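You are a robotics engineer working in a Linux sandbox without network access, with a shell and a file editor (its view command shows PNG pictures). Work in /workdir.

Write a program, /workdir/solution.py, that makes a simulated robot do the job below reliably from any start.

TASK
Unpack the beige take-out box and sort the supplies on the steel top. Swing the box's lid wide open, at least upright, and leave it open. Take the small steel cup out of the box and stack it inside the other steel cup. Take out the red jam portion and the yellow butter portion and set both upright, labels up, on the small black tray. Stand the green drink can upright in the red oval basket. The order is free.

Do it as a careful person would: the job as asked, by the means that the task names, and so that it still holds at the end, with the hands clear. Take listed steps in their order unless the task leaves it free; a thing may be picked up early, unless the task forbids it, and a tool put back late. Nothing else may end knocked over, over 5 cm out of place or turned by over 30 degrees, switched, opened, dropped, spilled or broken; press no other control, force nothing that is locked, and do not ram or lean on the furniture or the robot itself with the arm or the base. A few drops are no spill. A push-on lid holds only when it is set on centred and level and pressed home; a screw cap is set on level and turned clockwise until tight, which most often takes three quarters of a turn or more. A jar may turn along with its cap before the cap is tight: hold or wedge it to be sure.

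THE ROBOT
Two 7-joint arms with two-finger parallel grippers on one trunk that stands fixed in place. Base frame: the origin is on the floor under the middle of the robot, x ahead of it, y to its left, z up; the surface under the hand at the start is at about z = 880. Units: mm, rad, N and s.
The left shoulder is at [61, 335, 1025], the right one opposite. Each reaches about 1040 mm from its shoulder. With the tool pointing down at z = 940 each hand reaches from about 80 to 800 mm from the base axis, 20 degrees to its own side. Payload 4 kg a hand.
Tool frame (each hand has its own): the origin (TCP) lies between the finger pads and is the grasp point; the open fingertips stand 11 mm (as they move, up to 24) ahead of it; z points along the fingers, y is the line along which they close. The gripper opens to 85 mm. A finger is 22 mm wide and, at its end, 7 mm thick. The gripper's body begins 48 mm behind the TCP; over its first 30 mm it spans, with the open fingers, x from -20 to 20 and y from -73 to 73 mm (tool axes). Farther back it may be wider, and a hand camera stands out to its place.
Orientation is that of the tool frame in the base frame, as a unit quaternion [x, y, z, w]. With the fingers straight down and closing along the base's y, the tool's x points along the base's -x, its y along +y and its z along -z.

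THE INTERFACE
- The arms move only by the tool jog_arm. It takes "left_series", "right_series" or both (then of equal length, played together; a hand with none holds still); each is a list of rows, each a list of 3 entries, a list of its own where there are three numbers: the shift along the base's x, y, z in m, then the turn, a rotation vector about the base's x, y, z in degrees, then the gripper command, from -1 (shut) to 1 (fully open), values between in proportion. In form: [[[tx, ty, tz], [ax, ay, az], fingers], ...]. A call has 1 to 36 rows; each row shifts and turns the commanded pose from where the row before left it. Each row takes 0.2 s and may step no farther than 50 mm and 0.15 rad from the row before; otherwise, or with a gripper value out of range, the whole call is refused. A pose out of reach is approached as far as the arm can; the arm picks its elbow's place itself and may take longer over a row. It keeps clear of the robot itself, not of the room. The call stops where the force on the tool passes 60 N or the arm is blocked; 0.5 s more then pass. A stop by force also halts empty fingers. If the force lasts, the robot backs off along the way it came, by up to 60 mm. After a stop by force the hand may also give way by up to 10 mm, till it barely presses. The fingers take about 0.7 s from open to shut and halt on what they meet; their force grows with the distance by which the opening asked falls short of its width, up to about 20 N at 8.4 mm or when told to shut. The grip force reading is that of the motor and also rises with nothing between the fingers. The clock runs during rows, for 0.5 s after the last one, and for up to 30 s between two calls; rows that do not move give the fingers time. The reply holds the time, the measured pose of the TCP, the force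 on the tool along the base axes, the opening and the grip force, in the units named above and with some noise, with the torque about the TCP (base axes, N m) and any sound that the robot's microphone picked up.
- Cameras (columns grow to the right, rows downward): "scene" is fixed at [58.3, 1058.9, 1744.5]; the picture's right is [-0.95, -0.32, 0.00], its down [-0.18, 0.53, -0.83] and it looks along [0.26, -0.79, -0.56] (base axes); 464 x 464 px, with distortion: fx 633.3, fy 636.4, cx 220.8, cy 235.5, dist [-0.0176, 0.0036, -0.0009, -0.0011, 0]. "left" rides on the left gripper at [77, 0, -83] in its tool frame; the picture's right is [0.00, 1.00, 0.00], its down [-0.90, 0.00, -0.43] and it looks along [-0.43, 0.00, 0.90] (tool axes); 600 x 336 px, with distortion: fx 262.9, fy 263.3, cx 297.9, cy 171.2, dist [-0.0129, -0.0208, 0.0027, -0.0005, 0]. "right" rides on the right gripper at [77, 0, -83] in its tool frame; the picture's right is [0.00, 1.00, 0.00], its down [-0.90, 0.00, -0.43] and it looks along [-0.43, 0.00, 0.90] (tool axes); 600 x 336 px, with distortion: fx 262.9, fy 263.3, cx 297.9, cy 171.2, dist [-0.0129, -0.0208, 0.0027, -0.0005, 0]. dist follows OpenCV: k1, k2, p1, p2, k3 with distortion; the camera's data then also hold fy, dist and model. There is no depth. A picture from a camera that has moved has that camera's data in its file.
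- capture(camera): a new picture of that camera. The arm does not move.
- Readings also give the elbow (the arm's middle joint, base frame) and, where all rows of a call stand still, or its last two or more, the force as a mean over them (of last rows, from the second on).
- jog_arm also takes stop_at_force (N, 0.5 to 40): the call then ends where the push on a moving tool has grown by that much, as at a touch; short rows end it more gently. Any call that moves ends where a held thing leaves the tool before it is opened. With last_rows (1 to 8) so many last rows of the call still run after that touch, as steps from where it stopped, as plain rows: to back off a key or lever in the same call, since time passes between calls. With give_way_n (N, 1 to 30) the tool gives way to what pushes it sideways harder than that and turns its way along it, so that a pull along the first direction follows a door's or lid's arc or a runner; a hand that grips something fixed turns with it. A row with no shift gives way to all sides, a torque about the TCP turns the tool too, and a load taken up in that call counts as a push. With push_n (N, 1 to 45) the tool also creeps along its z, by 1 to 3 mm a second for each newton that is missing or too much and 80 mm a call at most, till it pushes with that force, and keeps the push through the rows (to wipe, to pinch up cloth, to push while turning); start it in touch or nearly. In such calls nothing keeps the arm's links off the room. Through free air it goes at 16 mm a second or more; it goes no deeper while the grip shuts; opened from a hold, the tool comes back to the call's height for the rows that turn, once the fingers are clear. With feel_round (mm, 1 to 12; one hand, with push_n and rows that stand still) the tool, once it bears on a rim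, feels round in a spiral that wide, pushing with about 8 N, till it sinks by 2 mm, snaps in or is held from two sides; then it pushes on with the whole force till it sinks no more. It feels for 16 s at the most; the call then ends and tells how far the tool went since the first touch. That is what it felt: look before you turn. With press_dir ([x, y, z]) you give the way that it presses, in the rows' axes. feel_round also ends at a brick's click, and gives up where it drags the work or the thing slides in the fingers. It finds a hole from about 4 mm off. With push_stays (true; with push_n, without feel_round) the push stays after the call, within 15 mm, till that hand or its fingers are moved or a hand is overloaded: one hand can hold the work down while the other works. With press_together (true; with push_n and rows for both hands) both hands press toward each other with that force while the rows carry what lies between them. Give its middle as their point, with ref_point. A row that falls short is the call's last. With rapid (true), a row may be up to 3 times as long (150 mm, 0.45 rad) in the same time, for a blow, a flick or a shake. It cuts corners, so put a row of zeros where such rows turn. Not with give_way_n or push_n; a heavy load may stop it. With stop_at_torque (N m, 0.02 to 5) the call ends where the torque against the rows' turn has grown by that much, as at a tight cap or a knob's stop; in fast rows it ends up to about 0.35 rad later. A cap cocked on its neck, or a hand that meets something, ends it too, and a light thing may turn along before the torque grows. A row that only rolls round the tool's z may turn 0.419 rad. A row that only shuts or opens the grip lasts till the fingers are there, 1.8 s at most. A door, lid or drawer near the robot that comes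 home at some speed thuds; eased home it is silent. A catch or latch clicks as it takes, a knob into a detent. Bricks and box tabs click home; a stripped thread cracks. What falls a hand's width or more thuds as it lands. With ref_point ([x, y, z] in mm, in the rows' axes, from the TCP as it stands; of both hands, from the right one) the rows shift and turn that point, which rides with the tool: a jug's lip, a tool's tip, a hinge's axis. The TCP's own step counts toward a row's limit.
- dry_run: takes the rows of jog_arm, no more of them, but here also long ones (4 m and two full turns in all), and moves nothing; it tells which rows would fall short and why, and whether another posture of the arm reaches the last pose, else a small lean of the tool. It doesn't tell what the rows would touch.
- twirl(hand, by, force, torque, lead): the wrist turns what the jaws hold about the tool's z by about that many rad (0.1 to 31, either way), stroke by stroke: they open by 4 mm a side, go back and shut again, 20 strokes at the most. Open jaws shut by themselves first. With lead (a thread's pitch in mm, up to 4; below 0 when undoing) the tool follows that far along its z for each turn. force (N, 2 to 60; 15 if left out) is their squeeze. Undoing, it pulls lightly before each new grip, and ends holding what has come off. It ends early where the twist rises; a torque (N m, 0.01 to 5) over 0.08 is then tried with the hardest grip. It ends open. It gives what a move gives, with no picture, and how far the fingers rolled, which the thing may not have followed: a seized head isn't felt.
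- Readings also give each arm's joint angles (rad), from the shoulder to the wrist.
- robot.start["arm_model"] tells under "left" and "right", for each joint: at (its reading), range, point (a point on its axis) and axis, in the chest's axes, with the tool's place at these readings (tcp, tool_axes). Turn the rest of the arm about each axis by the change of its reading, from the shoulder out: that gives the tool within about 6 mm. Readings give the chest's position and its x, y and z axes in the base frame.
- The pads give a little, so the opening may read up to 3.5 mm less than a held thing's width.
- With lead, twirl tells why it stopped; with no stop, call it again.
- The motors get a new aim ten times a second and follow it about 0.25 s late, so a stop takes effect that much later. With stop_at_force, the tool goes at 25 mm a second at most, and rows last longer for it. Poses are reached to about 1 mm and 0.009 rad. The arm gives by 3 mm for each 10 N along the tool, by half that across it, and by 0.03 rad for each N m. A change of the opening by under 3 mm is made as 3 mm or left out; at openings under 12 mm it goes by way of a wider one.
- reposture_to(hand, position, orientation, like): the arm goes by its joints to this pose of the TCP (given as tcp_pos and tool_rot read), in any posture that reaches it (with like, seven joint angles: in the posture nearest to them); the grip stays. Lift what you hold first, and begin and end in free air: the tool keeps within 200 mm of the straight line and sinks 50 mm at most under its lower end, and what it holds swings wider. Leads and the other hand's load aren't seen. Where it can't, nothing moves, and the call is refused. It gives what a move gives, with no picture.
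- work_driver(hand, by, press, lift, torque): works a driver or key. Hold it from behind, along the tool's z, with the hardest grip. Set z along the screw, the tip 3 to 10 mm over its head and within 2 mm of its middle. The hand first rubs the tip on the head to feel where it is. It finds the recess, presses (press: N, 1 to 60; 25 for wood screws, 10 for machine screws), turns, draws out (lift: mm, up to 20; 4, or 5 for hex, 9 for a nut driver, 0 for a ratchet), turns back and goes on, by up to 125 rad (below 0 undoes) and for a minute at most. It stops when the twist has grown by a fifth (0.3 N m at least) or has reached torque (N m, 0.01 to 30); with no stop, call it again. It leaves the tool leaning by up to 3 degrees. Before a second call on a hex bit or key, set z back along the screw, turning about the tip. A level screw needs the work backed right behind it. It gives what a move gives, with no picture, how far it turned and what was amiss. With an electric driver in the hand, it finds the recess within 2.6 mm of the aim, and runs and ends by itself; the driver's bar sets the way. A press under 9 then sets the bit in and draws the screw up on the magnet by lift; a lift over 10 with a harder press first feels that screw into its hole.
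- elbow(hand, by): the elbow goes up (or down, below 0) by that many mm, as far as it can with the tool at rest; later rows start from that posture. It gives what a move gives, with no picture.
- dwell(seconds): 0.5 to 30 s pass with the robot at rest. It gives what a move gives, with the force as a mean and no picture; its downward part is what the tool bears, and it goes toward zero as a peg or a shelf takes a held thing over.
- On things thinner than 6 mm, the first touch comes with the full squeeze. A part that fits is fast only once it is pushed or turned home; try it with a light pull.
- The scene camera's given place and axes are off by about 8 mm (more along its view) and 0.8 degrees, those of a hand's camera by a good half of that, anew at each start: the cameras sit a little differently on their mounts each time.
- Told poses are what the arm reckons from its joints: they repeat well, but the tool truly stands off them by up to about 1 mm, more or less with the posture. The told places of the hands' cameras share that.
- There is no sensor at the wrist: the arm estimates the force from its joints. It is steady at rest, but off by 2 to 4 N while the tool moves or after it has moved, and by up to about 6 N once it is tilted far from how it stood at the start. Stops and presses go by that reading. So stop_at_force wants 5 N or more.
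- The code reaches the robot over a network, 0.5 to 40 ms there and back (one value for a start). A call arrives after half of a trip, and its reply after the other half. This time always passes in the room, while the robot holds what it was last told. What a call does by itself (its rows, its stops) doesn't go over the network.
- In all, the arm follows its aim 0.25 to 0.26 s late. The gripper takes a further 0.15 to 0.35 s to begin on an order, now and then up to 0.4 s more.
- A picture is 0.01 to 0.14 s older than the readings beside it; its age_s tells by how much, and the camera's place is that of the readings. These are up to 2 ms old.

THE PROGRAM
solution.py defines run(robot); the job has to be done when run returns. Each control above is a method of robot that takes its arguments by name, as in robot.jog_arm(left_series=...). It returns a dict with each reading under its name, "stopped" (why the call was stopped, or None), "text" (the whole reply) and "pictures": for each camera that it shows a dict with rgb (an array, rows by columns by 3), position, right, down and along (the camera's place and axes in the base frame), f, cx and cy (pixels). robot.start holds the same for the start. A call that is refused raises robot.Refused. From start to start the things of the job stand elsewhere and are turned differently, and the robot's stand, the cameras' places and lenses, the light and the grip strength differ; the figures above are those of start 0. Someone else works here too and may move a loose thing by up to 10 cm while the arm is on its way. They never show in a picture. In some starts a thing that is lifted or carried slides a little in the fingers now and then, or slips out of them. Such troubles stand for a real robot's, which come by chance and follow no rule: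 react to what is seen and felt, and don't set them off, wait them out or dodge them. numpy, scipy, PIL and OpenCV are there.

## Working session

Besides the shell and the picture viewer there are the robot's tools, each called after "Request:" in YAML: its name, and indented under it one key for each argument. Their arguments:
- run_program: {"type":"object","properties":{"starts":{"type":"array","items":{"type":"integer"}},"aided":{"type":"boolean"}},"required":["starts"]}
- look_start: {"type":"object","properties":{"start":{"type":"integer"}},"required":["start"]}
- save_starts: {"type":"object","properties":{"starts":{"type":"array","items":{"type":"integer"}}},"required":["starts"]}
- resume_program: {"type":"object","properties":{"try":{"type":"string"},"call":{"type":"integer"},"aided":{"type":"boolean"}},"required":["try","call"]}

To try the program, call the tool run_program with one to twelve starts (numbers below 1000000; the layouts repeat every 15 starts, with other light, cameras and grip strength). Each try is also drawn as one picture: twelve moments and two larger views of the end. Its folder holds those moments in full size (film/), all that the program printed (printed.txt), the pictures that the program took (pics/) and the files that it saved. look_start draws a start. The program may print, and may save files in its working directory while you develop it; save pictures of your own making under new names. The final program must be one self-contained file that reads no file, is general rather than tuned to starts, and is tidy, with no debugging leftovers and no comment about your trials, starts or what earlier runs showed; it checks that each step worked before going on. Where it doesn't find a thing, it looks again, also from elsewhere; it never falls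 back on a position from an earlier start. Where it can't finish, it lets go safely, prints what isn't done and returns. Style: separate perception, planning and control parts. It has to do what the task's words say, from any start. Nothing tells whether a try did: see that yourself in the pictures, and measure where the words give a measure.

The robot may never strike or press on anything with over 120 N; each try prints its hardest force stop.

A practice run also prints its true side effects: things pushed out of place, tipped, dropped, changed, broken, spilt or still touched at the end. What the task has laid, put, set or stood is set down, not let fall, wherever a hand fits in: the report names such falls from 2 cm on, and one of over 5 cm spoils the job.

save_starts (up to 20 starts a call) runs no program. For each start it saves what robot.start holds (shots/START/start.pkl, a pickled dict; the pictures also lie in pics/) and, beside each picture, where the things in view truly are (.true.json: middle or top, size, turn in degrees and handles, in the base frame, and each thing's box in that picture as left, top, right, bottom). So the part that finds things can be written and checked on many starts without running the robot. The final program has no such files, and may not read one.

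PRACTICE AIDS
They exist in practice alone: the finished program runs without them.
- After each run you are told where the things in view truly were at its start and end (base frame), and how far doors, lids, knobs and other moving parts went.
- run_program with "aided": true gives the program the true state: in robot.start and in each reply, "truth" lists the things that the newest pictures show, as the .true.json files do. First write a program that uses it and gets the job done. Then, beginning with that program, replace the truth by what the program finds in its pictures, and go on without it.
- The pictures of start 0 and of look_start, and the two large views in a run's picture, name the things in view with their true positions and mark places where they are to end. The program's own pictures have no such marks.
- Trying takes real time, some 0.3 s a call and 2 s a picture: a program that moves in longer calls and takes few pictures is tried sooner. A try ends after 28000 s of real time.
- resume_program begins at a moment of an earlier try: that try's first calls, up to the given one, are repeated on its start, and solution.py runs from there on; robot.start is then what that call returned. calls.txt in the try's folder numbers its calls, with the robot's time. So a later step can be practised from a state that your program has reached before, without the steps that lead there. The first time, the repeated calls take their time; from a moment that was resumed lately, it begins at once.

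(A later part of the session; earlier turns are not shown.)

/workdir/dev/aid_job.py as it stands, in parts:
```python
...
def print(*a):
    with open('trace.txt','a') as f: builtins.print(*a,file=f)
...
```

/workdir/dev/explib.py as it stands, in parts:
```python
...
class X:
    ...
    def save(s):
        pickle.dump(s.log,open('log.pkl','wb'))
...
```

Request:
run_program:
  starts: [1,2,3,4,5,7,8,9,11,12,13,14]
  aided: true

```text
start 1: the program ran to its end; ended at 169 s after 115 calls; force stops 0; side effects: none; picture: runs/004_start1/film.png
truly, at the start (base frame, mm): take-out box lid middle [576.0, 50.0, 969.0], turned to 24.7 degrees (shut 0.0, open 125.0); sauce cup middle [562.0, 50.0, 902.0], turned 90.0 degrees; sauce cup prep top [462.0, 225.0, 884.0], turned -148.0 degrees; jam portion middle [562.0, -16.0, 898.0], turned 90.0 degrees; bill tray middle [336.0, 78.0, 887.0], turned -6.0 degrees; butter portion middle [562.0, 116.0, 898.0], turned 90.0 degrees; drink can middle [694.0, -194.0, 941.0], turned 11.0 degrees; serving basket middle [352.0, -152.0, 902.0], turned -98.0 degrees; sauce cup middle [462.0, 225.0, 898.0], turned -148.0 degrees; retarder thermostat middle [253.0, -150.0, 845.0], turned to 90.0 degrees (shut 0.0, open 180.0); take-out box middle [562.0, 50.0, 900.0], turned -90.0 degrees; lemon half middle [380.0, 493.0, 904.0], turned 90.0 degrees
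truly, at the end (base frame, mm): take-out box lid middle [676.0, 44.0, 971.0], turned to 125.0 degrees (shut 0.0, open 125.0); sauce cup middle [463.0, 225.0, 917.0], turned 87.0 degrees; sauce cup prep top [463.0, 225.0, 884.0], turned -148.0 degrees; jam portion middle [375.0, 75.0, 898.0], turned 92.0 degrees; bill tray middle [336.0, 78.0, 887.0], turned -6.0 degrees; butter portion middle [298.0, 82.0, 898.0], turned 130.0 degrees; drink can middle [352.0, -153.0, 945.0], turned 10.0 degrees; serving basket middle [352.0, -152.0, 902.0], turned -98.0 degrees; sauce cup middle [463.0, 225.0, 898.0], turned -148.0 degrees; lemon half middle [380.0, 493.0, 904.0], turned 90.0 degrees; lemon half middle [440.0, 493.0, 904.0], turned 90.0 degrees; side plate middle [410.0, 510.0, 892.0], turned 90.0 degrees; lemon half middle [410.0, 545.0, 904.0], turned 90.0 degrees; retarder thermostat middle [253.0, -150.0, 845.0], turned to 90.0 degrees (shut 0.0, open 180.0); take-out box middle [542.0, 48.0, 900.0], turned -92.0 degrees
truly, parts that move: take-out box lid turns from 0 (shut) to 125 (open) degrees: 24.7 at the start, 24.7 to 125 on the way, 125 at the end; retarder thermostat turns from 0 (shut) to 180 (open) degrees: 90 at the start, 90 to 90 on the way, 90 at the end; top dough drawer slides from 0 (shut) to 380 (open) mm: -0 at the start, -0 to -0 on the way, -0 at the end; fourth dough drawer slides from 0 (shut) to 380 (open) mm: -0 at the start, -0 to -0 on the way, -0 at the end; middle dough drawer slides from 0 (shut) to 380 (open) mm: -0 at the start, -0 to -0 on the way, -0 at the end
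OFF jam [587.0, 1.0, 898.0] [373.79183202  74.0279184  884.        ]

start 2: the program ran to its end; ended at 147 s after 100 calls; force stops 0; side effects: none; picture: runs/004_start2/film.png
truly, at the start (base frame, mm): take-out box lid middle [680.0, 0.0, 969.0], turned to 24.7 degrees (shut 0.0, open 125.0); sauce cup middle [666.0, 0.0, 902.0], turned 90.0 degrees; sauce cup prep top [695.0, 251.0, 884.0], turned 37.0 degrees; jam portion middle [666.0, -66.0, 898.0], turned 90.0 degrees; bill tray middle [334.0, 34.0, 887.0], turned 100.0 degrees; butter portion middle [666.0, 66.0, 898.0], turned 90.0 degrees; drink can middle [704.0, -176.0, 941.0], turned 147.0 degrees; serving basket middle [443.0, -216.0, 902.0], turned -167.0 degrees; retarder thermostat middle [203.0, -200.0, 845.0], turned to 90.0 degrees (shut 0.0, open 180.0)
truly, at the end (base frame, mm): take-out box lid middle [789.0, 0.0, 982.0], turned to 113.7 degrees (shut 0.0, open 125.0); sauce cup middle [695.0, 251.0, 918.0], turned 95.0 degrees; sauce cup prep top [695.0, 251.0, 884.0], turned 37.0 degrees; jam portion middle [327.0, 71.0, 898.0], turned 90.0 degrees; bill tray middle [334.0, 34.0, 887.0], turned 100.0 degrees; butter portion middle [341.0, -5.0, 898.0], turned 90.0 degrees; drink can middle [444.0, -216.0, 945.0], turned 146.0 degrees; serving basket middle [443.0, -216.0, 902.0], turned -167.0 degrees; lemon half middle [330.0, 443.0, 904.0], turned 90.0 degrees; lemon half middle [390.0, 443.0, 904.0], turned 90.0 degrees; side plate middle [360.0, 460.0, 892.0], turned 90.0 degrees; lemon half middle [360.0, 495.0, 904.0], turned 90.0 degrees; retarder thermostat middle [203.0, -200.0, 845.0], turned to 90.0 degrees (shut 0.0, open 180.0)
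truly, parts that move: take-out box lid turns from 0 (shut) to 125 (open) degrees: 24.7 at the start, 24.7 to 113.7 on the way, 113.7 at the end; retarder thermostat turns from 0 (shut) to 180 (open) degrees: 90 at the start, 90 to 90 on the way, 90 at the end; top dough drawer slides from 0 (shut) to 380 (open) mm: -0 at the start, -0 to -0 on the way, -0 at the end; fourth dough drawer slides from 0 (shut) to 380 (open) mm: -0 at the start, -0 to -0 on the way, -0 at the end; middle dough drawer slides from 0 (shut) to 380 (open) mm: -0 at the start, -0 to -0 on the way, -0 at the end; lemon press lever turns from 0 (shut) to 80 (open) degrees: -0 at the start, -0 to -0 on the way, -0 at the end

start 3: the program ran to its end; ended at 170 s after 112 calls; force stops 0; side effects: none; picture: runs/004_start3/film.png
truly, at the start (base frame, mm): take-out box lid middle [739.0, -50.0, 969.0], turned to 24.7 degrees (shut 0.0, open 125.0); sauce cup middle [725.0, -50.0, 902.0], turned 90.0 degrees; sauce cup prep top [712.0, 150.0, 884.0], turned -42.0 degrees; jam portion middle [725.0, -116.0, 898.0], turned 90.0 degrees; bill tray middle [436.0, 113.0, 887.0], turned -153.0 degrees; butter portion middle [725.0, 16.0, 898.0], turned 90.0 degrees; drink can middle [769.0, -231.0, 941.0], turned -84.0 degrees; serving basket middle [480.0, -228.0, 902.0], turned -146.0 degrees; retarder thermostat middle [253.0, -250.0, 845.0], turned to 90.0 degrees (shut 0.0, open 180.0); lemon half middle [380.0, 393.0, 904.0], turned 90.0 degrees; lemon half middle [440.0, 393.0, 904.0], turned 90.0 degrees; side plate middle [410.0, 410.0, 892.0], turned 90.0 degrees
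truly, at the end (base frame, mm): take-out box lid middle [849.0, -50.0, 981.0], turned to 114.1 degrees (shut 0.0, open 125.0); sauce cup middle [712.0, 149.0, 917.0], turned 86.0 degrees; sauce cup prep top [712.0, 149.0, 884.0], turned -41.0 degrees; jam portion middle [397.0, 98.0, 898.0], turned 92.0 degrees; bill tray middle [436.0, 113.0, 887.0], turned -153.0 degrees; butter portion middle [470.0, 130.0, 898.0], turned 80.0 degrees; drink can middle [481.0, -226.0, 945.0], turned -98.0 degrees; serving basket middle [480.0, -228.0, 902.0], turned -146.0 degrees; lemon half middle [380.0, 393.0, 904.0], turned 90.0 degrees; lemon half middle [440.0, 393.0, 904.0], turned 90.0 degrees; side plate middle [410.0, 410.0, 892.0], turned 90.0 degrees; lemon half middle [410.0, 445.0, 904.0], turned 90.0 degrees; retarder thermostat middle [253.0, -250.0, 845.0], turned to 90.0 degrees (shut 0.0, open 180.0)
truly, parts that move: take-out box lid turns from 0 (shut) to 125 (open) degrees: 24.7 at the start, 24.7 to 114.1 on the way, 114.1 at the end; retarder thermostat turns from 0 (shut) to 180 (open) degrees: 90 at the start, 90 to 90 on the way, 90 at the end; top dough drawer slides from 0 (shut) to 380 (open) mm: -0 at the start, -0 to -0 on the way, -0 at the end; fourth dough drawer slides from 0 (shut) to 380 (open) mm: -0 at the start, -0 to -0 on the way, -0 at the end; lemon press lever turns from 0 (shut) to 80 (open) degrees: -0 at the start, -0 to -0 on the way, -0 at the end
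SLIP can stopped in row 10 (right hand): the held thing left the tool; the commanded pose is now the measured one
OFF jam [397.0, 98.0, 898.0] [402.14175208  95.74836101 884.        ]

start 4: the program ran to its end; ended at 137 s after 94 calls; force stops 0; side effects: none; picture: runs/004_start4/film.png
truly, at the start (base frame, mm): take-out box lid middle [655.0, 0.0, 969.0], turned to 24.7 degrees (shut 0.0, open 125.0); sauce cup middle [641.0, 0.0, 902.0], turned 90.0 degrees; sauce cup prep top [311.0, 178.0, 884.0], turned 3.0 degrees; jam portion middle [641.0, -66.0, 898.0], turned 90.0 degrees; bill tray middle [537.0, 203.0, 887.0], turned 29.0 degrees; butter portion middle [641.0, 66.0, 898.0], turned 90.0 degrees; drink can middle [695.0, -200.0, 941.0], turned 144.0 degrees; serving basket middle [370.0, -160.0, 902.0], turned -30.0 degrees; sauce cup middle [311.0, 178.0, 898.0], turned 3.0 degrees; retarder thermostat middle [203.0, -200.0, 845.0], turned to 90.0 degrees (shut 0.0, open 180.0); lemon half middle [330.0, 443.0, 904.0], turned 90.0 degrees; lemon half middle [390.0, 443.0, 904.0], turned 90.0 degrees; take-out box middle [641.0, 0.0, 900.0], turned -90.0 degrees; side plate middle [360.0, 460.0, 892.0], turned 90.0 degrees; lemon half middle [360.0, 495.0, 904.0], turned 90.0 degrees
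truly, at the end (base frame, mm): take-out box lid middle [765.0, 0.0, 981.0], turned to 114.7 degrees (shut 0.0, open 125.0); sauce cup middle [311.0, 179.0, 918.0], turned 90.0 degrees; sauce cup prep top [311.0, 179.0, 884.0], turned 3.0 degrees; jam portion middle [571.0, 221.0, 898.0], turned 70.0 degrees; bill tray middle [537.0, 203.0, 887.0], turned 29.0 degrees; butter portion middle [503.0, 185.0, 898.0], turned 69.0 degrees; drink can middle [371.0, -161.0, 945.0], turned 144.0 degrees; serving basket middle [370.0, -160.0, 902.0], turned -30.0 degrees; lemon half middle [330.0, 443.0, 904.0], turned 90.0 degrees; sauce cup middle [311.0, 179.0, 898.0], turned 3.0 degrees; lemon half middle [390.0, 443.0, 904.0], turned 90.0 degrees; side plate middle [360.0, 460.0, 892.0], turned 90.0 degrees; lemon half middle [360.0, 495.0, 904.0], turned 90.0 degrees; retarder thermostat middle [203.0, -200.0, 845.0], turned to 90.0 degrees (shut 0.0, open 180.0)
truly, parts that move: take-out box lid turns from 0 (shut) to 125 (open) degrees: 24.7 at the start, 24.7 to 114.7 on the way, 114.7 at the end; retarder thermostat turns from 0 (shut) to 180 (open) degrees: 90 at the start, 90 to 90 on the way, 90 at the end; top dough drawer slides from 0 (shut) to 380 (open) mm: -0 at the start, -0 to -0 on the way, -0 at the end; fourth dough drawer slides from 0 (shut) to 380 (open) mm: -0 at the start, -0 to -0 on the way, -0 at the end

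start 5: the program ran to its end; ended at 151 s after 96 calls; force stops 0; side effects: none; picture: runs/004_start5/film.png
truly, at the start (base frame, mm): take-out box lid middle [722.0, -50.0, 969.0], turned to 24.7 degrees (shut 0.0, open 125.0); sauce cup middle [708.0, -50.0, 902.0], turned 90.0 degrees; sauce cup prep top [679.0, 191.0, 884.0], turned -137.0 degrees; jam portion middle [708.0, -116.0, 898.0], turned 90.0 degrees; bill tray middle [397.0, 18.0, 887.0], turned 41.0 degrees; butter portion middle [708.0, 16.0, 898.0], turned 90.0 degrees; drink can middle [696.0, -216.0, 941.0], turned 128.0 degrees; serving basket middle [495.0, -179.0, 902.0], turned 3.0 degrees; retarder thermostat middle [253.0, -250.0, 845.0], turned to 90.0 degrees (shut 0.0, open 180.0); lemon half middle [380.0, 393.0, 904.0], turned 90.0 degrees; lemon half middle [440.0, 393.0, 904.0], turned 90.0 degrees; side plate middle [410.0, 410.0, 892.0], turned 90.0 degrees; lemon half middle [410.0, 445.0, 904.0], turned 90.0 degrees
truly, at the end (base frame, mm): take-out box lid middle [832.0, -50.0, 981.0], turned to 114.7 degrees (shut 0.0, open 125.0); sauce cup middle [681.0, 191.0, 917.0], turned 101.0 degrees; sauce cup prep top [681.0, 191.0, 884.0], turned -134.0 degrees; jam portion middle [425.0, 44.0, 898.0], turned 90.0 degrees; bill tray middle [397.0, 18.0, 887.0], turned 41.0 degrees; butter portion middle [370.0, -8.0, 898.0], turned 80.0 degrees; drink can middle [495.0, -179.0, 945.0], turned 128.0 degrees; serving basket middle [495.0, -179.0, 902.0], turned 3.0 degrees; lemon half middle [380.0, 393.0, 904.0], turned 90.0 degrees; lemon half middle [440.0, 393.0, 904.0], turned 90.0 degrees; side plate middle [410.0, 410.0, 892.0], turned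 90.0 degrees; lemon half middle [410.0, 445.0, 904.0], turned 90.0 degrees; retarder thermostat middle [253.0, -250.0, 845.0], turned to 90.0 degrees (shut 0.0, open 180.0)
truly, parts that move: take-out box lid turns from 0 (shut) to 125 (open) degrees: 24.7 at the start, 24.7 to 114.7 on the way, 114.7 at the end; retarder thermostat turns from 0 (shut) to 180 (open) degrees: 90 at the start, 90 to 90 on the way, 90 at the end; top dough drawer slides from 0 (shut) to 380 (open) mm: -0 at the start, -0 to -0 on the way, -0 at the end; fourth dough drawer slides from 0 (shut) to 380 (open) mm: -0 at the start, -0 to -0 on the way, -0 at the end; middle dough drawer slides from 0 (shut) to 380 (open) mm: -0 at the start, -0 to -0 on the way, -0 at the end; lemon press lever turns from 0 (shut) to 80 (open) degrees: -0 at the start, -0 to -0 on the way, -0 at the end

start 7: the program crashed; ended at 92 s after 71 calls; force stops 0; side effects: none; picture: runs/004_start7/film.png
truly, at the start (base frame, mm): take-out box lid middle [708.0, 0.0, 969.0], turned to 24.7 degrees (shut 0.0, open 125.0); sauce cup middle [694.0, 0.0, 902.0], turned 90.0 degrees; sauce cup prep top [482.0, 238.0, 884.0], turned 68.0 degrees; jam portion middle [694.0, -66.0, 898.0], turned 90.0 degrees; bill tray middle [417.0, 55.0, 887.0], turned -99.0 degrees; butter portion middle [694.0, 66.0, 898.0], turned 90.0 degrees; drink can middle [665.0, -189.0, 941.0], turned -2.0 degrees; serving basket middle [504.0, -190.0, 902.0], turned -180.0 degrees; sauce cup middle [482.0, 238.0, 898.0], turned 68.0 degrees; retarder thermostat middle [253.0, -200.0, 845.0], turned to 90.0 degrees (shut 0.0, open 180.0); lemon half middle [380.0, 443.0, 904.0], turned 90.0 degrees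; lemon half middle [440.0, 443.0, 904.0], turned 90.0 degrees
truly, at the end (base frame, mm): take-out box lid middle [856.0, -23.0, 980.0], turned to 116.2 degrees (shut 0.0, open 125.0); sauce cup middle [732.0, -4.0, 902.0], turned 81.0 degrees; sauce cup prep top [482.0, 238.0, 884.0], turned 68.0 degrees; jam portion middle [721.0, -69.0, 898.0], turned 81.0 degrees; bill tray middle [417.0, 55.0, 887.0], turned -99.0 degrees; butter portion middle [701.0, 74.0, 898.0], turned 76.0 degrees; drink can middle [505.0, -191.0, 945.0], turned -2.0 degrees; serving basket middle [504.0, -190.0, 902.0], turned -180.0 degrees; sauce cup middle [482.0, 238.0, 898.0], turned 68.0 degrees; top dough drawer middle [412.0, 0.0, 732.0], slid to -0.0 (shut 0.0, open 380.0); take-out box middle [731.0, -3.0, 900.0], turned -99.0 degrees; lemon half middle [440.0, 443.0, 904.0], turned 90.0 degrees; lemon half middle [380.0, 443.0, 904.0], turned 90.0 degrees; retarder thermostat middle [253.0, -200.0, 845.0], turned to 90.0 degrees (shut 0.0, open 180.0); side plate middle [410.0, 460.0, 892.0], turned 90.0 degrees; fourth dough drawer middle [412.0, 0.0, 619.0], slid to -0.0 (shut 0.0, open 380.0)
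truly, parts that move: take-out box lid turns from 0 (shut) to 125 (open) degrees: 24.7 at the start, 24.7 to 116.2 on the way, 116.2 at the end; retarder thermostat turns from 0 (shut) to 180 (open) degrees: 90 at the start, 90 to 90 on the way, 90 at the end; top dough drawer slides from 0 (shut) to 380 (open) mm: -0 at the start, -0 to -0 on the way, -0 at the end; fourth dough drawer slides from 0 (shut) to 380 (open) mm: -0 at the start, -0 to -0 on the way, -0 at the end
SLIP butter stopped in row 3 (left hand): the held thing left the tool; the commanded pose is now the measured one
OFF butter [701.0, 74.0, 898.0] [422.94450967  92.53215694 884.        ]
Traceback (most recent call last):
  File "solution.py", line 564, in run
    if j.transfer(name): break
       ~~~~~~~~~~^^^^^^
  File "solution.py", line 511, in transfer
    if A.opening[h]!=85: A.set_fingers(h,85)
                 ^
UnboundLocalError: cannot access local variable 'h' where it is not associated with a value

start 8: the program ran to its end; ended at 148 s after 96 calls; force stops 0; side effects: none; picture: runs/004_start8/film.png
truly, at the start (base frame, mm): take-out box lid middle [624.0, 0.0, 969.0], turned to 24.7 degrees (shut 0.0, open 125.0); sauce cup middle [610.0, 0.0, 902.0], turned 90.0 degrees; sauce cup prep top [315.0, 252.0, 884.0], turned 82.0 degrees; jam portion middle [610.0, -66.0, 898.0], turned 90.0 degrees; bill tray middle [284.0, 15.0, 887.0], turned -173.0 degrees; butter portion middle [610.0, 66.0, 898.0], turned 90.0 degrees; drink can middle [653.0, -189.0, 941.0], turned -41.0 degrees; serving basket middle [420.0, -190.0, 902.0], turned 180.0 degrees; sauce cup middle [315.0, 252.0, 898.0], turned 82.0 degrees; retarder thermostat middle [203.0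, -200.0, 845.0], turned to 90.0 degrees (shut 0.0, open 180.0); take-out box middle [610.0, 0.0, 900.0], turned -90.0 degrees; lemon half middle [330.0, 443.0, 904.0], turned 90.0 degrees; lemon half middle [390.0, 443.0, 904.0], turned 90.0 degrees
truly, at the end (base frame, mm): take-out box lid middle [734.0, 0.0, 981.0], turned to 114.7 degrees (shut 0.0, open 125.0); sauce cup middle [316.0, 253.0, 917.0], turned 89.0 degrees; sauce cup prep top [316.0, 253.0, 884.0], turned 81.0 degrees; jam portion middle [247.0, 10.0, 898.0], turned 50.0 degrees; bill tray middle [284.0, 15.0, 887.0], turned -173.0 degrees; butter portion middle [323.0, 19.0, 898.0], turned 49.0 degrees; drink can middle [420.0, -190.0, 945.0], turned -41.0 degrees; serving basket middle [420.0, -190.0, 902.0], turned -180.0 degrees; sauce cup middle [316.0, 253.0, 898.0], turned 81.0 degrees; lemon half middle [330.0, 443.0, 904.0], turned 90.0 degrees; lemon half middle [390.0, 443.0, 904.0], turned 90.0 degrees; side plate middle [360.0, 460.0, 892.0], turned 90.0 degrees; lemon half middle [360.0, 495.0, 904.0], turned 90.0 degrees; retarder thermostat middle [203.0, -200.0, 845.0], turned to 90.0 degrees (shut 0.0, open 180.0)
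truly, parts that move: take-out box lid turns from 0 (shut) to 125 (open) degrees: 24.7 at the start, 24.7 to 114.7 on the way, 114.7 at the end; retarder thermostat turns from 0 (shut) to 180 (open) degrees: 90 at the start, 90 to 90 on the way, 90 at the end; lemon press lever turns from 0 (shut) to 80 (open) degrees: -0 at the start, -0 to -0 on the way, -0 at the end; top dough drawer slides from 0 (shut) to 380 (open) mm: -0 at the start, -0 to -0 on the way, -0 at the end; fourth dough drawer slides from 0 (shut) to 380 (open) mm: -0 at the start, -0 to -0 on the way, -0 at the end; middle dough drawer slides from 0 (shut) to 380 (open) mm: -0 at the start, -0 to -0 on the way, -0 at the end

start 9: the program ran to its end; ended at 140 s after 100 calls; force stops 0; side effects: none; picture: runs/004_start9/film.png
truly, at the start (base frame, mm): take-out box lid middle [514.0, 0.0, 969.0], turned to 24.7 degrees (shut 0.0, open 125.0); sauce cup middle [500.0, 0.0, 902.0], turned 90.0 degrees; sauce cup prep top [463.0, 172.0, 884.0], turned -29.0 degrees; jam portion middle [500.0, -66.0, 898.0], turned 90.0 degrees; bill tray middle [294.0, -37.0, 887.0], turned 4.0 degrees; butter portion middle [500.0, 66.0, 898.0], turned 90.0 degrees; drink can middle [692.0, -105.0, 941.0], turned 56.0 degrees; serving basket middle [363.0, -213.0, 902.0], turned 3.0 degrees; sauce cup middle [463.0, 172.0, 898.0], turned -29.0 degrees; take-out box middle [500.0, 0.0, 900.0], turned -90.0 degrees; retarder thermostat middle [203.0, -200.0, 845.0], turned to 90.0 degrees (shut 0.0, open 180.0); lemon half middle [330.0, 443.0, 904.0], turned 90.0 degrees; lemon half middle [390.0, 443.0, 904.0], turned 90.0 degrees; side plate middle [360.0, 460.0, 892.0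], turned 90.0 degrees
truly, at the end (base frame, mm): take-out box lid middle [624.0, 0.0, 981.0], turned to 114.5 degrees (shut 0.0, open 125.0); sauce cup middle [463.0, 172.0, 918.0], turned 90.0 degrees; sauce cup prep top [463.0, 172.0, 884.0], turned -29.0 degrees; jam portion middle [333.0, -34.0, 898.0], turned 140.0 degrees; bill tray middle [294.0, -37.0, 887.0], turned 4.0 degrees; butter portion middle [256.0, -40.0, 898.0], turned 49.0 degrees; drink can middle [364.0, -213.0, 945.0], turned 56.0 degrees; serving basket middle [363.0, -213.0, 902.0], turned 3.0 degrees; lemon half middle [330.0, 443.0, 904.0], turned 90.0 degrees; lemon half middle [390.0, 443.0, 904.0], turned 90.0 degrees; side plate middle [360.0, 460.0, 892.0], turned 90.0 degrees; lemon half middle [360.0, 495.0, 904.0], turned 90.0 degrees; sauce cup middle [463.0, 172.0, 898.0], turned -29.0 degrees; retarder thermostat middle [203.0, -200.0, 845.0], turned to 90.0 degrees (shut 0.0, open 180.0)
truly, parts that move: take-out box lid turns from 0 (shut) to 125 (open) degrees: 24.7 at the start, 24.7 to 114.5 on the way, 114.5 at the end; retarder thermostat turns from 0 (shut) to 180 (open) degrees: 90 at the start, 90 to 90 on the way, 90 at the end; top dough drawer slides from 0 (shut) to 380 (open) mm: -0 at the start, -0 to -0 on the way, -0 at the end; fourth dough drawer slides from 0 (shut) to 380 (open) mm: -0 at the start, -0 to -0 on the way, -0 at the end; middle dough drawer slides from 0 (shut) to 380 (open) mm: -0 at the start, -0 to -0 on the way, -0 at the end

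start 11: the program ran to its end; ended at 146 s after 96 calls; force stops 0; side effects: none; picture: runs/004_start11/film.png
truly, at the start (base frame, mm): take-out box lid middle [744.0, 12.0, 969.0], turned to 24.7 degrees (shut 0.0, open 125.0); sauce cup middle [730.0, 12.0, 902.0], turned 90.0 degrees; sauce cup prep top [598.0, 213.0, 884.0], turned 155.0 degrees; jam portion middle [730.0, -54.0, 898.0], turned 90.0 degrees; bill tray middle [440.0, 25.0, 887.0], turned -50.0 degrees; butter portion middle [730.0, 78.0, 898.0], turned 90.0 degrees; drink can middle [769.0, -180.0, 941.0], turned -115.0 degrees; serving basket middle [540.0, -178.0, 902.0], turned 180.0 degrees; sauce cup middle [598.0, 213.0, 898.0], turned 155.0 degrees; retarder thermostat middle [353.0, -150.0, 845.0], turned to 90.0 degrees (shut 0.0, open 180.0)
truly, at the end (base frame, mm): take-out box lid middle [854.0, 12.0, 981.0], turned to 114.4 degrees (shut 0.0, open 125.0); sauce cup middle [599.0, 213.0, 917.0], turned 100.0 degrees; sauce cup prep top [599.0, 213.0, 884.0], turned 155.0 degrees; jam portion middle [465.0, -3.0, 898.0], turned 89.0 degrees; bill tray middle [440.0, 25.0, 887.0], turned -50.0 degrees; butter portion middle [416.0, 56.0, 898.0], turned 90.0 degrees; drink can middle [541.0, -179.0, 945.0], turned -115.0 degrees; serving basket middle [540.0, -178.0, 902.0], turned -180.0 degrees; lemon half middle [480.0, 493.0, 904.0], turned 90.0 degrees; retarder thermostat middle [353.0, -150.0, 845.0], turned to 90.0 degrees (shut 0.0, open 180.0); lemon half middle [540.0, 493.0, 904.0], turned 90.0 degrees; side plate middle [510.0, 510.0, 892.0], turned 90.0 degrees; sauce cup middle [599.0, 213.0, 898.0], turned 155.0 degrees; lemon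 half middle [510.0, 545.0, 904.0], turned 90.0 degrees
truly, parts that move: take-out box lid turns from 0 (shut) to 125 (open) degrees: 24.7 at the start, 24.7 to 114.4 on the way, 114.4 at the end; retarder thermostat turns from 0 (shut) to 180 (open) degrees: 90 at the start, 90 to 90 on the way, 90 at the end; top dough drawer slides from 0 (shut) to 380 (open) mm: -0 at the start, -0 to -0 on the way, -0 at the end; fourth dough drawer slides from 0 (shut) to 380 (open) mm: -0 at the start, -0 to -0 on the way, -0 at the end; middle dough drawer slides from 0 (shut) to 380 (open) mm: -0 at the start, -0 to -0 on the way, -0 at the end

start 12: the program ran to its end; ended at 142 s after 96 calls; force stops 0; side effects: none; picture: runs/004_start12/film.png
truly, at the start (base frame, mm): take-out box lid middle [722.0, 0.0, 969.0], turned to 24.7 degrees (shut 0.0, open 125.0); sauce cup middle [708.0, 0.0, 902.0], turned 90.0 degrees; sauce cup prep top [577.0, 175.0, 884.0], turned 168.0 degrees; jam portion middle [708.0, -66.0, 898.0], turned 90.0 degrees; bill tray middle [446.0, -14.0, 887.0], turned -167.0 degrees; butter portion middle [708.0, 66.0, 898.0], turned 90.0 degrees; drink can middle [753.0, -187.0, 941.0], turned -12.0 degrees; serving basket middle [518.0, -190.0, 902.0], turned -180.0 degrees; sauce cup middle [577.0, 175.0, 898.0], turned 168.0 degrees; retarder thermostat middle [253.0, -200.0, 845.0], turned to 90.0 degrees (shut 0.0, open 180.0); lemon half middle [380.0, 443.0, 904.0], turned 90.0 degrees; lemon half middle [440.0, 443.0, 904.0], turned 90.0 degrees; side plate middle [410.0, 460.0, 892.0], turned 90.0 degrees; lemon half middle [410.0, 495.0, 904.0], turned 90.0 degrees
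truly, at the end (base frame, mm): take-out box lid middle [832.0, 0.0, 981.0], turned to 114.9 degrees (shut 0.0, open 125.0); sauce cup middle [577.0, 176.0, 919.0], turned 100.0 degrees; sauce cup prep top [577.0, 176.0, 884.0], turned 168.0 degrees; jam portion middle [411.0, -22.0, 898.0], turned 70.0 degrees; bill tray middle [446.0, -14.0, 887.0], turned -167.0 degrees; butter portion middle [483.0, -5.0, 898.0], turned 100.0 degrees; drink can middle [518.0, -189.0, 945.0], turned -11.0 degrees; serving basket middle [518.0, -190.0, 902.0], turned -180.0 degrees; lemon half middle [380.0, 443.0, 904.0], turned 90.0 degrees; lemon half middle [440.0, 443.0, 904.0], turned 90.0 degrees; side plate middle [410.0, 460.0, 892.0], turned 90.0 degrees; lemon half middle [410.0, 495.0, 904.0], turned 90.0 degrees; retarder thermostat middle [253.0, -200.0, 845.0], turned to 90.0 degrees (shut 0.0, open 180.0); sauce cup middle [577.0, 176.0, 898.0], turned 168.0 degrees
truly, parts that move: take-out box lid turns from 0 (shut) to 125 (open) degrees: 24.7 at the start, 24.7 to 114.9 on the way, 114.9 at the end; retarder thermostat turns from 0 (shut) to 180 (open) degrees: 90 at the start, 90 to 90 on the way, 90 at the end; top dough drawer slides from 0 (shut) to 380 (open) mm: -0 at the start, -0 to -0 on the way, -0 at the end; fourth dough drawer slides from 0 (shut) to 380 (open) mm: -0 at the start, -0 to -0 on the way, -0 at the end; middle dough drawer slides from 0 (shut) to 380 (open) mm: -0 at the start, -0 to -0 on the way, -0 at the end

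start 13: the program ran to its end; ended at 136 s after 94 calls; force stops 0; side effects: none; picture: runs/004_start13/film.png
truly, at the start (base frame, mm): take-out box lid middle [594.0, 71.0, 969.0], turned to 24.7 degrees (shut 0.0, open 125.0); sauce cup middle [580.0, 71.0, 902.0], turned 90.0 degrees; sauce cup prep top [277.0, 256.0, 884.0], turned -133.0 degrees; jam portion middle [580.0, 5.0, 898.0], turned 90.0 degrees; bill tray middle [352.0, 96.0, 887.0], turned -38.0 degrees; butter portion middle [580.0, 137.0, 898.0], turned 90.0 degrees; drink can middle [678.0, -260.0, 941.0], turned -82.0 degrees; serving basket middle [372.0, -190.0, 902.0], turned 16.0 degrees; sauce cup middle [277.0, 256.0, 898.0], turned -133.0 degrees; retarder thermostat middle [203.0, -200.0, 845.0], turned to 90.0 degrees (shut 0.0, open 180.0); lemon half middle [330.0, 443.0, 904.0], turned 90.0 degrees; take-out box middle [580.0, 71.0, 900.0], turned -90.0 degrees; lemon half middle [390.0, 443.0, 904.0], turned 90.0 degrees; side plate middle [360.0, 460.0, 892.0], turned 90.0 degrees; lemon half middle [360.0, 495.0, 904.0], turned 90.0 degrees
truly, at the end (base frame, mm): take-out box lid middle [704.0, 71.0, 981.0], turned to 114.4 degrees (shut 0.0, open 125.0); sauce cup middle [277.0, 255.0, 918.0], turned 89.0 degrees; sauce cup prep top [277.0, 255.0, 884.0], turned -133.0 degrees; jam portion middle [382.0, 72.0, 898.0], turned 101.0 degrees; bill tray middle [352.0, 96.0, 887.0], turned -38.0 degrees; butter portion middle [321.0, 120.0, 898.0], turned 100.0 degrees; drink can middle [372.0, -190.0, 945.0], turned -82.0 degrees; serving basket middle [372.0, -190.0, 902.0], turned 16.0 degrees; sauce cup middle [277.0, 255.0, 898.0],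 turned -133.0 degrees; lemon half middle [330.0, 443.0, 904.0], turned 90.0 degrees; lemon half middle [390.0, 443.0, 904.0], turned 90.0 degrees; side plate middle [360.0, 460.0, 892.0], turned 90.0 degrees; lemon half middle [360.0, 495.0, 904.0], turned 90.0 degrees; retarder thermostat middle [203.0, -200.0, 845.0], turned to 90.0 degrees (shut 0.0, open 180.0)
truly, parts that move: take-out box lid turns from 0 (shut) to 125 (open) degrees: 24.7 at the start, 24.7 to 114.4 on the way, 114.4 at the end; retarder thermostat turns from 0 (shut) to 180 (open) degrees: 90 at the start, 90 to 90 on the way, 90 at the end; lemon press lever turns from 0 (shut) to 80 (open) degrees: -0 at the start, -0 to -0 on the way, -0 at the end; top dough drawer slides from 0 (shut) to 380 (open) mm: -0 at the start, -0 to -0 on the way, -0 at the end; fourth dough drawer slides from 0 (shut) to 380 (open) mm: -0 at the start, -0 to -0 on the way, -0 at the end

start 14: the program ran to its end; ended at 138 s after 98 calls; force stops 0; side effects: none; picture: runs/004_start14/film.png
truly, at the start (base frame, mm): take-out box lid middle [644.0, 84.0, 969.0], turned to 24.7 degrees (shut 0.0, open 125.0); sauce cup middle [630.0, 84.0, 902.0], turned 90.0 degrees; sauce cup prep top [544.0, 255.0, 884.0], turned -119.0 degrees; jam portion middle [630.0, 18.0, 898.0], turned 90.0 degrees; bill tray middle [390.0, 130.0, 887.0], turned 173.0 degrees; butter portion middle [630.0, 150.0, 898.0], turned 90.0 degrees; drink can middle [608.0, -209.0, 941.0], turned 176.0 degrees; serving basket middle [377.0, -142.0, 902.0], turned 82.0 degrees; sauce cup middle [544.0, 255.0, 898.0], turned -119.0 degrees; lemon half middle [380.0, 493.0, 904.0], turned 90.0 degrees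; lemon half middle [440.0, 493.0, 904.0], turned 90.0 degrees; retarder thermostat middle [253.0, -150.0, 845.0], turned to 90.0 degrees (shut 0.0, open 180.0); take-out box middle [630.0, 84.0, 900.0], turned -90.0 degrees; side plate middle [410.0, 510.0, 892.0], turned 90.0 degrees; lemon half middle [410.0, 545.0, 904.0], turned 90.0 degrees
truly, at the end (base frame, mm): take-out box lid middle [754.0, 84.0, 981.0], turned to 114.5 degrees (shut 0.0, open 125.0); sauce cup middle [545.0, 255.0, 918.0], turned 102.0 degrees; sauce cup prep top [545.0, 255.0, 884.0], turned -118.0 degrees; jam portion middle [353.0, 135.0, 898.0], turned 89.0 degrees; bill tray middle [390.0, 130.0, 887.0], turned 173.0 degrees; butter portion middle [427.0, 125.0, 898.0], turned 130.0 degrees; drink can middle [375.0, -142.0, 945.0], turned 171.0 degrees; serving basket middle [377.0, -142.0, 902.0], turned 82.0 degrees; lemon half middle [380.0, 493.0, 904.0], turned 90.0 degrees; lemon half middle [440.0, 493.0, 904.0], turned 90.0 degrees; sauce cup middle [545.0, 255.0, 898.0], turned -118.0 degrees; side plate middle [410.0, 510.0, 892.0], turned 90.0 degrees; lemon half middle [410.0, 545.0, 904.0], turned 90.0 degrees; retarder thermostat middle [253.0, -150.0, 845.0], turned to 90.0 degrees (shut 0.0, open 180.0)
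truly, parts that move: take-out box lid turns from 0 (shut) to 125 (open) degrees: 24.7 at the start, 24.7 to 114.5 on the way, 114.5 at the end; retarder thermostat turns from 0 (shut) to 180 (open) degrees: 90 at the start, 90 to 90 on the way, 90 at the end; top dough drawer slides from 0 (shut) to 380 (open) mm: -0 at the start, -0 to -0 on the way, -0 at the end; fourth dough drawer slides from 0 (shut) to 380 (open) mm: -0 at the start, -0 to -0 on the way, -0 at the end
```

```bash
cd /workdir; c() { sed -e 's/ q \[[^]]*\]//' -e 's/np.float64//g' -e 's/the force on the tool changed.*/FORCE/' | cut -c1-170; }; echo START1; grep -n -A24 '^jam plans' runs/004_start1/trace.txt | head -27 | c; echo START7;  grep -A32 '^butter plans' runs/004_start7/trace.txt | head -36| c; echo START3; grep -A14 '^can plans' runs/004_start3/trace.txt | head -15| c
```

```text
START1
44:jam plans 249 [('left', [100.0, 0.0], (140.0), (9.7)), ('left', [90.0, 0.0], (140.0), (9.9)), ('left', [80.0, 0.0], (30.0), (9.9))]
45-  t 82.3 left 1 pos [299, 82, 992, 140, 0] F [-1.3, 1.4, -1.3] w 85.2 g 0.0  
46-  t 85.2 left 11 pos [563, -16, 1012, 100, 0] F [-1.9, -0.8, -1.1] w 85.2 g 0.1  
47-  t 86.3 left 3 pos [561, -16, 962, 100, 0] F [-1.1, 0.3, -0.2] w 54.3 g 0.1  
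48-   moved jam [562. -16. 884.] -> [609.0, 5.0, 898.0] 94.0 0
49-  t 87.5 left 3 pos [610, 4, 963, 100, 0] F [-0.8, -0.7, -0.9] w 54.3 g 0.0  
50-  t 89.5 left 10 pos [610, 5, 942, 100, 0] F [-0.7, 0.2, -0.9] w 54.3 g 0.0 STOP stopped in row 7 (left hand): FORCE
51-touch on way down
52-  t 90.8 left 1 pos [610, 5, 944, 100, 0] F [0.5, 0.3, 2.4] w 0.0 g 29.8  
53-   moved cup [562.  50. 884.] -> [542.0, 48.0, 902.0] 88.0 0
54-   moved jam [609.   5. 884.] -> [587.0, 1.0, 898.0] 92.0 0
55-  t 95.5 left 19 pos [326, 114, 958, 140, 0] F [-1.9, 0.1, -0.7] w 0.0 g 29.6  
56-  t 97.1 left 5 pos [374, 74, 955, 140, 0] F [-1.8, 0.6, 0.1] w 0.0 g 29.8  
57-  t 98.0 left 2 pos [374, 74, 935, 140, 0] F [-0.7, 0.5, -0.1] w 0.0 g 29.6  
58-  t 100.7 left 11 pos [374, 74, 915, 140, 0] F [-0.4, 1.2, 0.6] w 0.0 g 30.1  
59-  t 102.2 left 1 pos [374, 74, 915, 140, 0] F [-0.5, 1.3, 0.6] w 53.7 g 0.1  
60-  t 103.8 left 5 pos [373, 74, 990, 140, 0] F [0.6, -0.1, -0.5] w 53.7 g 0.0  
61-  result {'name': 'jam portion', 'centre': [587.0, 1.0, 898.0], 'size': [38.0, 38.0, 28.0], 'yaw': 92.0, 'tilt': 0, 'foot_top_z': [884.0, 911.0]} goal [373.79183202  7
62:jam plans 56 [('right', [-10.0, 0.0], (-10.0), (10.0)), ('left', [-10.0, 0.0], (-10.0), (10.8)), ('left', [0.0, 0.0], (0.0), (11.2))]
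63-  t 110.2 left 19 pos [330, 309, 1180, 30, 0] F [0.3, 0.0, -1.4] w 53.7 g 0.0  
64-  t 113.4 right 13 pos [586, 1, 1014, -10, 0] F [0.5, -0.3, 1.2] w 84.9 g 0.4  
65-  t 114.5 right 3 pos [587, 0, 960, -10, 0] F [-0.8, 0.8, -0.1] w 54.0 g 0.1  
66-  t 116.9 right 9 pos [588, 1, 916, -10, 0] F [-0.2, 0.1, 0.5] w 54.0 g 0.1  
67-  t 118.7 right 1 pos [588, 2, 917, -10, 0] F [-0.4, 0.8, 0.5] w 37.5 g 41.6  
68-  t 122.0 right 12 pos [435, 64, 959, -10, 0] F [-0.1, -0.1, 0.1] w 37.5 g 41.0  
69-   moved jam [588.   1. 884.] -> [435.0, 63.0, 940.0] 93.0 0
70-  t 123.5 right 5 pos [373, 73, 956, -10, 0] F [0.7, 0.0, -0.7] w 37.5 g 41.5  
START7
butter plans 62 [('left', [110.0, -10.0], (110.0), (13.4)), ('left', [100.0, -10.0], (100.0), (14.1)), ('left', [100.0, -15.0], (100.0), (15.7))]
  t 55.2 right 15 pos [330, -309, 1181, -30, 0] F [1.9, 0.9, -0.4] w 85.1 g 0.0  
  t 58.7 left 14 pos [688, 82, 1011, 110, -10] F [1.1, -1.6, -1.1] w 85.1 g 0.0  
  t 59.9 left 3 pos [691, 74, 961, 110, -10] F [-0.6, -1.4, -0.7] w 54.4 g 0.1  
   moved butter [694.  66. 884.] -> [651.0, 72.0, 898.0] 85.0 0
  t 61.2 left 3 pos [648, 80, 962, 110, -10] F [-0.6, -2.0, -0.6] w 54.4 g 0.1  
  t 63.2 left 10 pos [650, 77, 941, 110, -10] F [-1.4, -1.0, 1.5] w 54.4 g 0.4 STOP stopped in row 7 (left hand): FORCE
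touch on way down
  t 64.9 left 1 pos [649, 76, 944, 110, -10] F [-1.9, -1.2, 6.6] w 0.0 g 24.6  
   moved cup [694.   0. 884.] -> [715.0, 3.0, 902.0] 86.0 0
   moved jam [694. -66. 884.] -> [711.0, -63.0, 898.0] 86.0 0
   moved butter [651.  72. 884.] -> [677.0, 78.0, 898.0] 81.0 0
  t 66.2 left 17 pos [650, 77, 988, 110, -10] F [-0.6, -0.5, -0.1] w 0.0 g 26.5 STOP stopped in row 3 (left hand): the held thing left the tool; the commanded pose is now
  t 70.5 left 1 pos [650, 77, 988, 110, -10] F [-0.4, -1.0, -0.5] w 85.1 g 0.0  
  t 71.6 left 3 pos [645, 91, 1067, 110, -10] F [0.0, -1.8, -0.5] w 85.1 g 0.0  
butter plans 31 [('left', [90.0, -5.0], (90.0), (64.8)), ('left', [90.0, -10.0], (90.0), (65.7)), ('left', [90.0, 0.0], (90.0), (67.0))]
  t 74.8 left 5 pos [676, 94, 1012, 90, -10] F [-0.3, -1.4, 1.0] w 85.1 g 0.3  
  t 76.0 left 3 pos [676, 86, 960, 90, -10] F [-0.7, -1.8, 0.3] w 54.0 g 0.1  
  t 77.9 left 9 pos [677, 84, 941, 90, -10] F [-1.0, -1.5, 1.5] w 54.4 g 0.2 STOP stopped in row 7 (left hand): FORCE
touch on way down
  t 79.4 left 1 pos [676, 83, 944, 90, -10] F [-1.1, -1.5, 5.6] w 0.0 g 24.9  
   moved cup [715.   4. 884.] -> [732.0, -4.0, 902.0] 81.0 0
   moved jam [710. -62. 884.] -> [721.0, -69.0, 898.0] 81.0 0
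   moved butter [676.  78. 884.] -> [701.0, 74.0, 898.0] 76.0 0
  t 83.7 left 17 pos [423, 155, 956, 90, -10] F [-0.5, -1.8, 0.0] w 0.0 g 24.5  
  t 85.2 left 5 pos [424, 93, 955, 90, -10] F [-0.2, -1.1, 0.5] w 0.0 g 25.4  
  t 86.3 left 3 pos [422, 94, 935, 90, -10] F [-1.6, -2.2, 0.1] w 0.0 g 24.9  
  t 89.0 left 11 pos [424, 94, 914, 90, -10] F [-1.8, -2.3, -0.5] w 0.0 g 24.8  
  t 90.5 left 1 pos [424, 94, 914, 90, -10] F [-1.8, -2.3, -0.5] w 54.4 g 0.0  
  t 92.2 left 6 pos [424, 108, 988, 90, -10] F [-0.2, -1.6, 1.1] w 54.4 g 0.0  
  result {'name': 'butter portion', 'centre': [701.0, 74.0, 898.0], 'size': [38.0, 38.0, 28.0], 'yaw': 76.0, 'tilt': 0, 'foot_top_z': [884.0, 911.0]} goal [422.94450967  
butter plans 0 []
START3
can plans 90 [('right', [-20.0, 20.0], (-20.0), (3.2)), ('right', [-10.0, 15.0], (-10.0), (4.7)), ('right', [-140.0, -20.0], (-140.0), (5.6))]
  t 15.1 right 13 pos [730, -215, 1091, -20, 20] F [-0.5, 0.6, 1.6] w 85.3 g 0.0  
  t 16.3 right 3 pos [746, -223, 1043, -20, 20] F [-0.4, 0.6, 1.5] w 85.3 g 0.0  
  t 19.8 right 15 pos [770, -232, 973, -20, 20] F [0.4, -0.1, 0.0] w 85.3 g 0.1  
  t 21.6 right 1 pos [769, -232, 973, -20, 20] F [0.4, 0.2, 0.4] w 65.5 g 29.5  
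  t 24.8 right 18 pos [639, -229, 1028, -20, 20] F [1.4, 0.8, 0.2] w 0.0 g 10.1 STOP stopped in row 10 (right hand): the held thing left the tool; the commanded pose is n
   moved can [ 769. -231.  880.] -> [693.0, -221.0, 941.0] -98.0 0
  t 29.1 right 1 pos [639, -229, 1028, -20, 20] F [1.1, 0.8, 0.1] w 85.3 g 0.1  
  t 30.2 right 2 pos [613, -220, 1103, -20, 20] F [-0.3, 0.2, 0.9] w 85.3 g 0.1  
can plans 156 [('right', [-130.0, -10.0], (-130.0), (-1.4)), ('right', [-140.0, -10.0], (-140.0), (-1.2)), ('right', [-120.0, -10.0], (-120.0), (-1.1))]
  t 35.3 right 19 pos [679, -237, 1094, -130, -10] F [0.2, -0.7, 0.4] w 85.3 g 0.1  
  t 36.4 right 3 pos [685, -231, 1046, -130, -10] F [0.4, -0.7, 0.0] w 85.3 g 0.1  
  t 40.0 right 15 pos [692, -221, 975, -130, -10] F [-0.8, -0.7, 1.8] w 85.3 g 0.1  
  t 41.6 right 1 pos [692, -222, 975, -130, -10] F [0.4, 0.4, -0.1] w 66.1 g 29.7  
  t 45.1 right 14 pos [481, -228, 1020, -130, -10] F [0.6, -0.9, -4.4] w 66.1 g 30.0  
```

```bash
cd /workdir; cat > dev/data.py <<'E'
import json,glob,os,sys,pickle
import numpy as np, cv2
from scipy.spatial.transform import Rotation
def load_pic(f):
    p=json.load(open(f.replace('.png','.json')))
    p={k:(np.array(v) if isinstance(v,list) else v) for k,v in p.items()}
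    p['rgb']=cv2.imread(f)[:,:,::-1].copy(); p['file']=f
    return p
def load_run(d):
    files=[f for f in sorted(glob.glob(d+'/pics/*.png')) if not os.path.basename(f).startswith('000')]
    log=json.load(open(d+'/log.json'))
    out=[]
    for f,e in zip(files,log):
        assert e['cam'] in os.path.basename(f),(f,e['cam'])
        e=dict(e); e['file']=f; out.append(e)
    return out
def runs(pat='00[34]_*'): return sorted(glob.glob('/workdir/runs/'+pat))
def truth_of(e):
    T={}
    tr=e['truth']; prep=[t for t in tr if t['name']=='sauce cup prep']
    N={'jam portion':'jam','butter portion':'butter','drink can':'can','bill tray':'tray','serving basket':'basket','take-out box':'box','take-out box lid':'lid'}
    for t in tr:
        if t['name'] in N: T[N[t['name']]]=t
        if t['name']=='sauce cup':
            T['other cup' if t['foot_top_z'][0]<=881 else 'cup']=t
    return T
def frame_of(e):
    r=e['readings'];h=e['cam']
    return np.array(r[h+'_tcp_pos']),Rotation.from_quat(r[h+'_tool_rot']).as_matrix()
E
cat > dev/t_col.py <<'E'
from data import *
def proj(p,X):
    c=(X-p['position'])@np.stack([p['right'],p['down'],p['along']],1)
    uv,_=cv2.projectPoints(c.reshape(-1,3),np.zeros(3),np.zeros(3),np.array([[p['f'],0,p['cx']],[0,p['fy'],p['cy']],[0,0,1]]),p['dist'].astype(float))
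    return uv.reshape(-1,2)
def samp(p,X):
    uv=np.round(proj(p,np.array(X,float))).astype(int); ok=(uv[:,0]>=0)&(uv[:,0]<600)&(uv[:,1]>=0)&(uv[:,1]<336)
    return np.median(p['rgb'][uv[ok,1],uv[ok,0]],0) if ok.sum()>3 else np.full(3,np.nan)
def hs(c):
    if np.isnan(c).any(): return '   -   '
    h=cv2.cvtColor((c/255).astype(np.float32)[None,None],cv2.COLOR_RGB2HSV)[0,0]; return '%3d/%2d/%3d'%(h[0],h[1]*100,h[2]*255)
a=np.linspace(0,6.28,24)
ring=lambda c,r,z:np.stack([c[0]+r*np.cos(a),c[1]+r*np.sin(a),z+0*a],1)
for d in runs():
    E=load_run(d); o=[]
    for e in E:
        T=truth_of(e)
        if e['tag'] in('near butter','near jam','survey','far can','placed jam') and len(o)<9:
            p=load_pic(e['file']); n=e['tag'].split()[-1]
            if e['tag'].startswith('near'):
                if any(x.startswith(n) for x in o): continue
                c=T[n]['centre']; o.append(n+' '+hs(samp(p,ring(c,12,911)))+' box '+hs(samp(p,ring(c,26,884))))
            elif n=='can':
                c=np.array(T['can']['centre']); u=p['position']-c;u[2]=0;u/=np.linalg.norm(u); b=np.arctan2(u[1],u[0])+np.linspace(-.8,.8,20)
                o.append('can '+hs(samp(p,np.stack([c[0]+33*np.cos(b),c[1]+33*np.sin(b),960+0*b],1))))
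            elif n=='survey' and len(o)<2 and e['cam']==('left','right')[len(o)]:
                hsv=cv2.cvtColor(p['rgb'],cv2.COLOR_RGB2HSV); m=(hsv[...,1]<60)&(hsv[...,2]>50)&(hsv[...,2]<220)
                g=p['rgb'][m].astype(float); g=np.median(g/g[:,1:2],0)
                o.append('%s grey %.2f %.2f'%(e['cam'][0],g[0],g[2])+(' bask '+hs(samp(p,ring(T['basket']['centre'],60,905))) if len(o) else ''))
    print(d[-11:],' | '.join(o))
E
cd dev; python3 t_col.py; cd ..; python3 - <<'E'
from PIL import Image
import sys; sys.path.insert(0,'/workdir/dev')
from data import *
W=Image.new('RGB',(1800,1000))
E=load_run('/workdir/runs/004_start2')
def f(tag): return Image.open([e for e in E if e['tag']==tag][0]['file'])
W.paste(f('near cup').crop((100,190,500,336)).resize((1600,584),Image.BICUBIC).point(lambda v:int(255*(v/255)**0.6)),(0,0))
W.paste(f('lid0').crop((160,60,440,200)).resize((840,420),Image.BICUBIC),(0,584))
W.paste(f('carried cup').crop((160,30,480,170)).resize((960,420),Image.BICUBIC),(840,584))
W.save('/tmp/m.png')
E
```

```text
/003_start0 l grey 1.01 0.95 | r grey 0.99 0.97 bask   1/71/144 | can  93/44/106 | butter  44/70/184 box  40/34/133 | jam 357/61/119 box  21/40/120
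003_start10 l grey 0.99 0.98 | r grey 1.02 0.98 bask   2/72/147 | can  91/46/122 | butter  45/68/183 box  45/30/137 | jam 354/59/109 box  18/39/109
/003_start3 l grey 1.04 0.95 | r grey 1.11 0.93 bask   3/78/214 | can  79/56/119
/003_start6 l grey 1.03 0.93 | r grey 1.02 0.95 bask   2/73/158 | can  83/31/160 | butter  44/75/211 box  41/39/164 | jam 356/64/198 box  19/34/184
/004_start1 l grey 0.91 1.05 | r grey 1.11 0.95 bask   2/83/154 | can  50/27/ 95 | butter  51/60/214 box  53/15/140 | jam 351/57/139 box  20/17/ 93
004_start11 l grey 0.99 1.00 | r grey 1.00 0.98 bask   1/72/165 | can  82/23/173 | butter  46/69/181 box  39/24/116 | jam 354/67/185 box  39/25/158
004_start12 l grey 1.01 0.99 | r grey 1.09 0.94 bask   2/77/167 | can  81/47/124 | butter  45/72/217 box  42/30/160 | jam 356/68/207 box  22/40/191
004_start13 l grey 1.01 0.94 | r grey 1.00 0.97 bask   2/73/153 | can  88/31/115 | butter  44/72/211 box  43/34/147 | jam 358/59/157 box  29/30/153
004_start14 l grey 1.06 0.95 | r grey 1.05 0.96 bask   2/79/139 | can  84/37/116 | butter  42/73/163 box  35/35/110 | jam 356/68/110 box  23/41/113
/004_start2 l grey 0.98 1.03 | r grey 0.96 1.04 bask   0/70/169 | can 100/41/142 | butter  46/66/222 box  45/23/157 | jam 351/65/143 box  35/21/143
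/004_start3 l grey 1.04 0.95 | r grey 1.11 0.93 bask   3/78/214 | can  80/58/119 | can  33/22/134 | butter  43/72/199 box  41/43/146 | jam 356/70/207 box  24/42/187
/004_start4 l grey 1.03 0.97 | r grey 0.99 1.00 bask   1/70/125 | can  95/43/114 | butter  43/68/207 box  37/32/149 | jam 355/66/155 box  23/31/129
/004_start5 l grey 1.01 0.94 | r grey 1.03 0.94 bask   3/76/167 | can  60/22/141 | butter  45/75/199 box  43/35/146 | jam 356/69/176 box  33/34/156
/004_start7 l grey 1.02 0.93 | r grey 1.06 0.92 bask   4/73/166 | can  50/26/112 | butter  36/29/ 86 box  44/41/150
/004_start8 l grey 0.99 0.97 | r grey 0.96 0.98 bask   2/72/152 | can  92/38/124 | butter  45/63/226 box  44/33/157 | jam 355/64/152 box  34/28/155
/004_start9 l grey 1.00 0.99 | r grey 1.01 0.99 bask   1/67/166 | can 100/23/135 | butter  45/65/209 box  44/33/154 | jam 354/67/166 box  18/30/161
```

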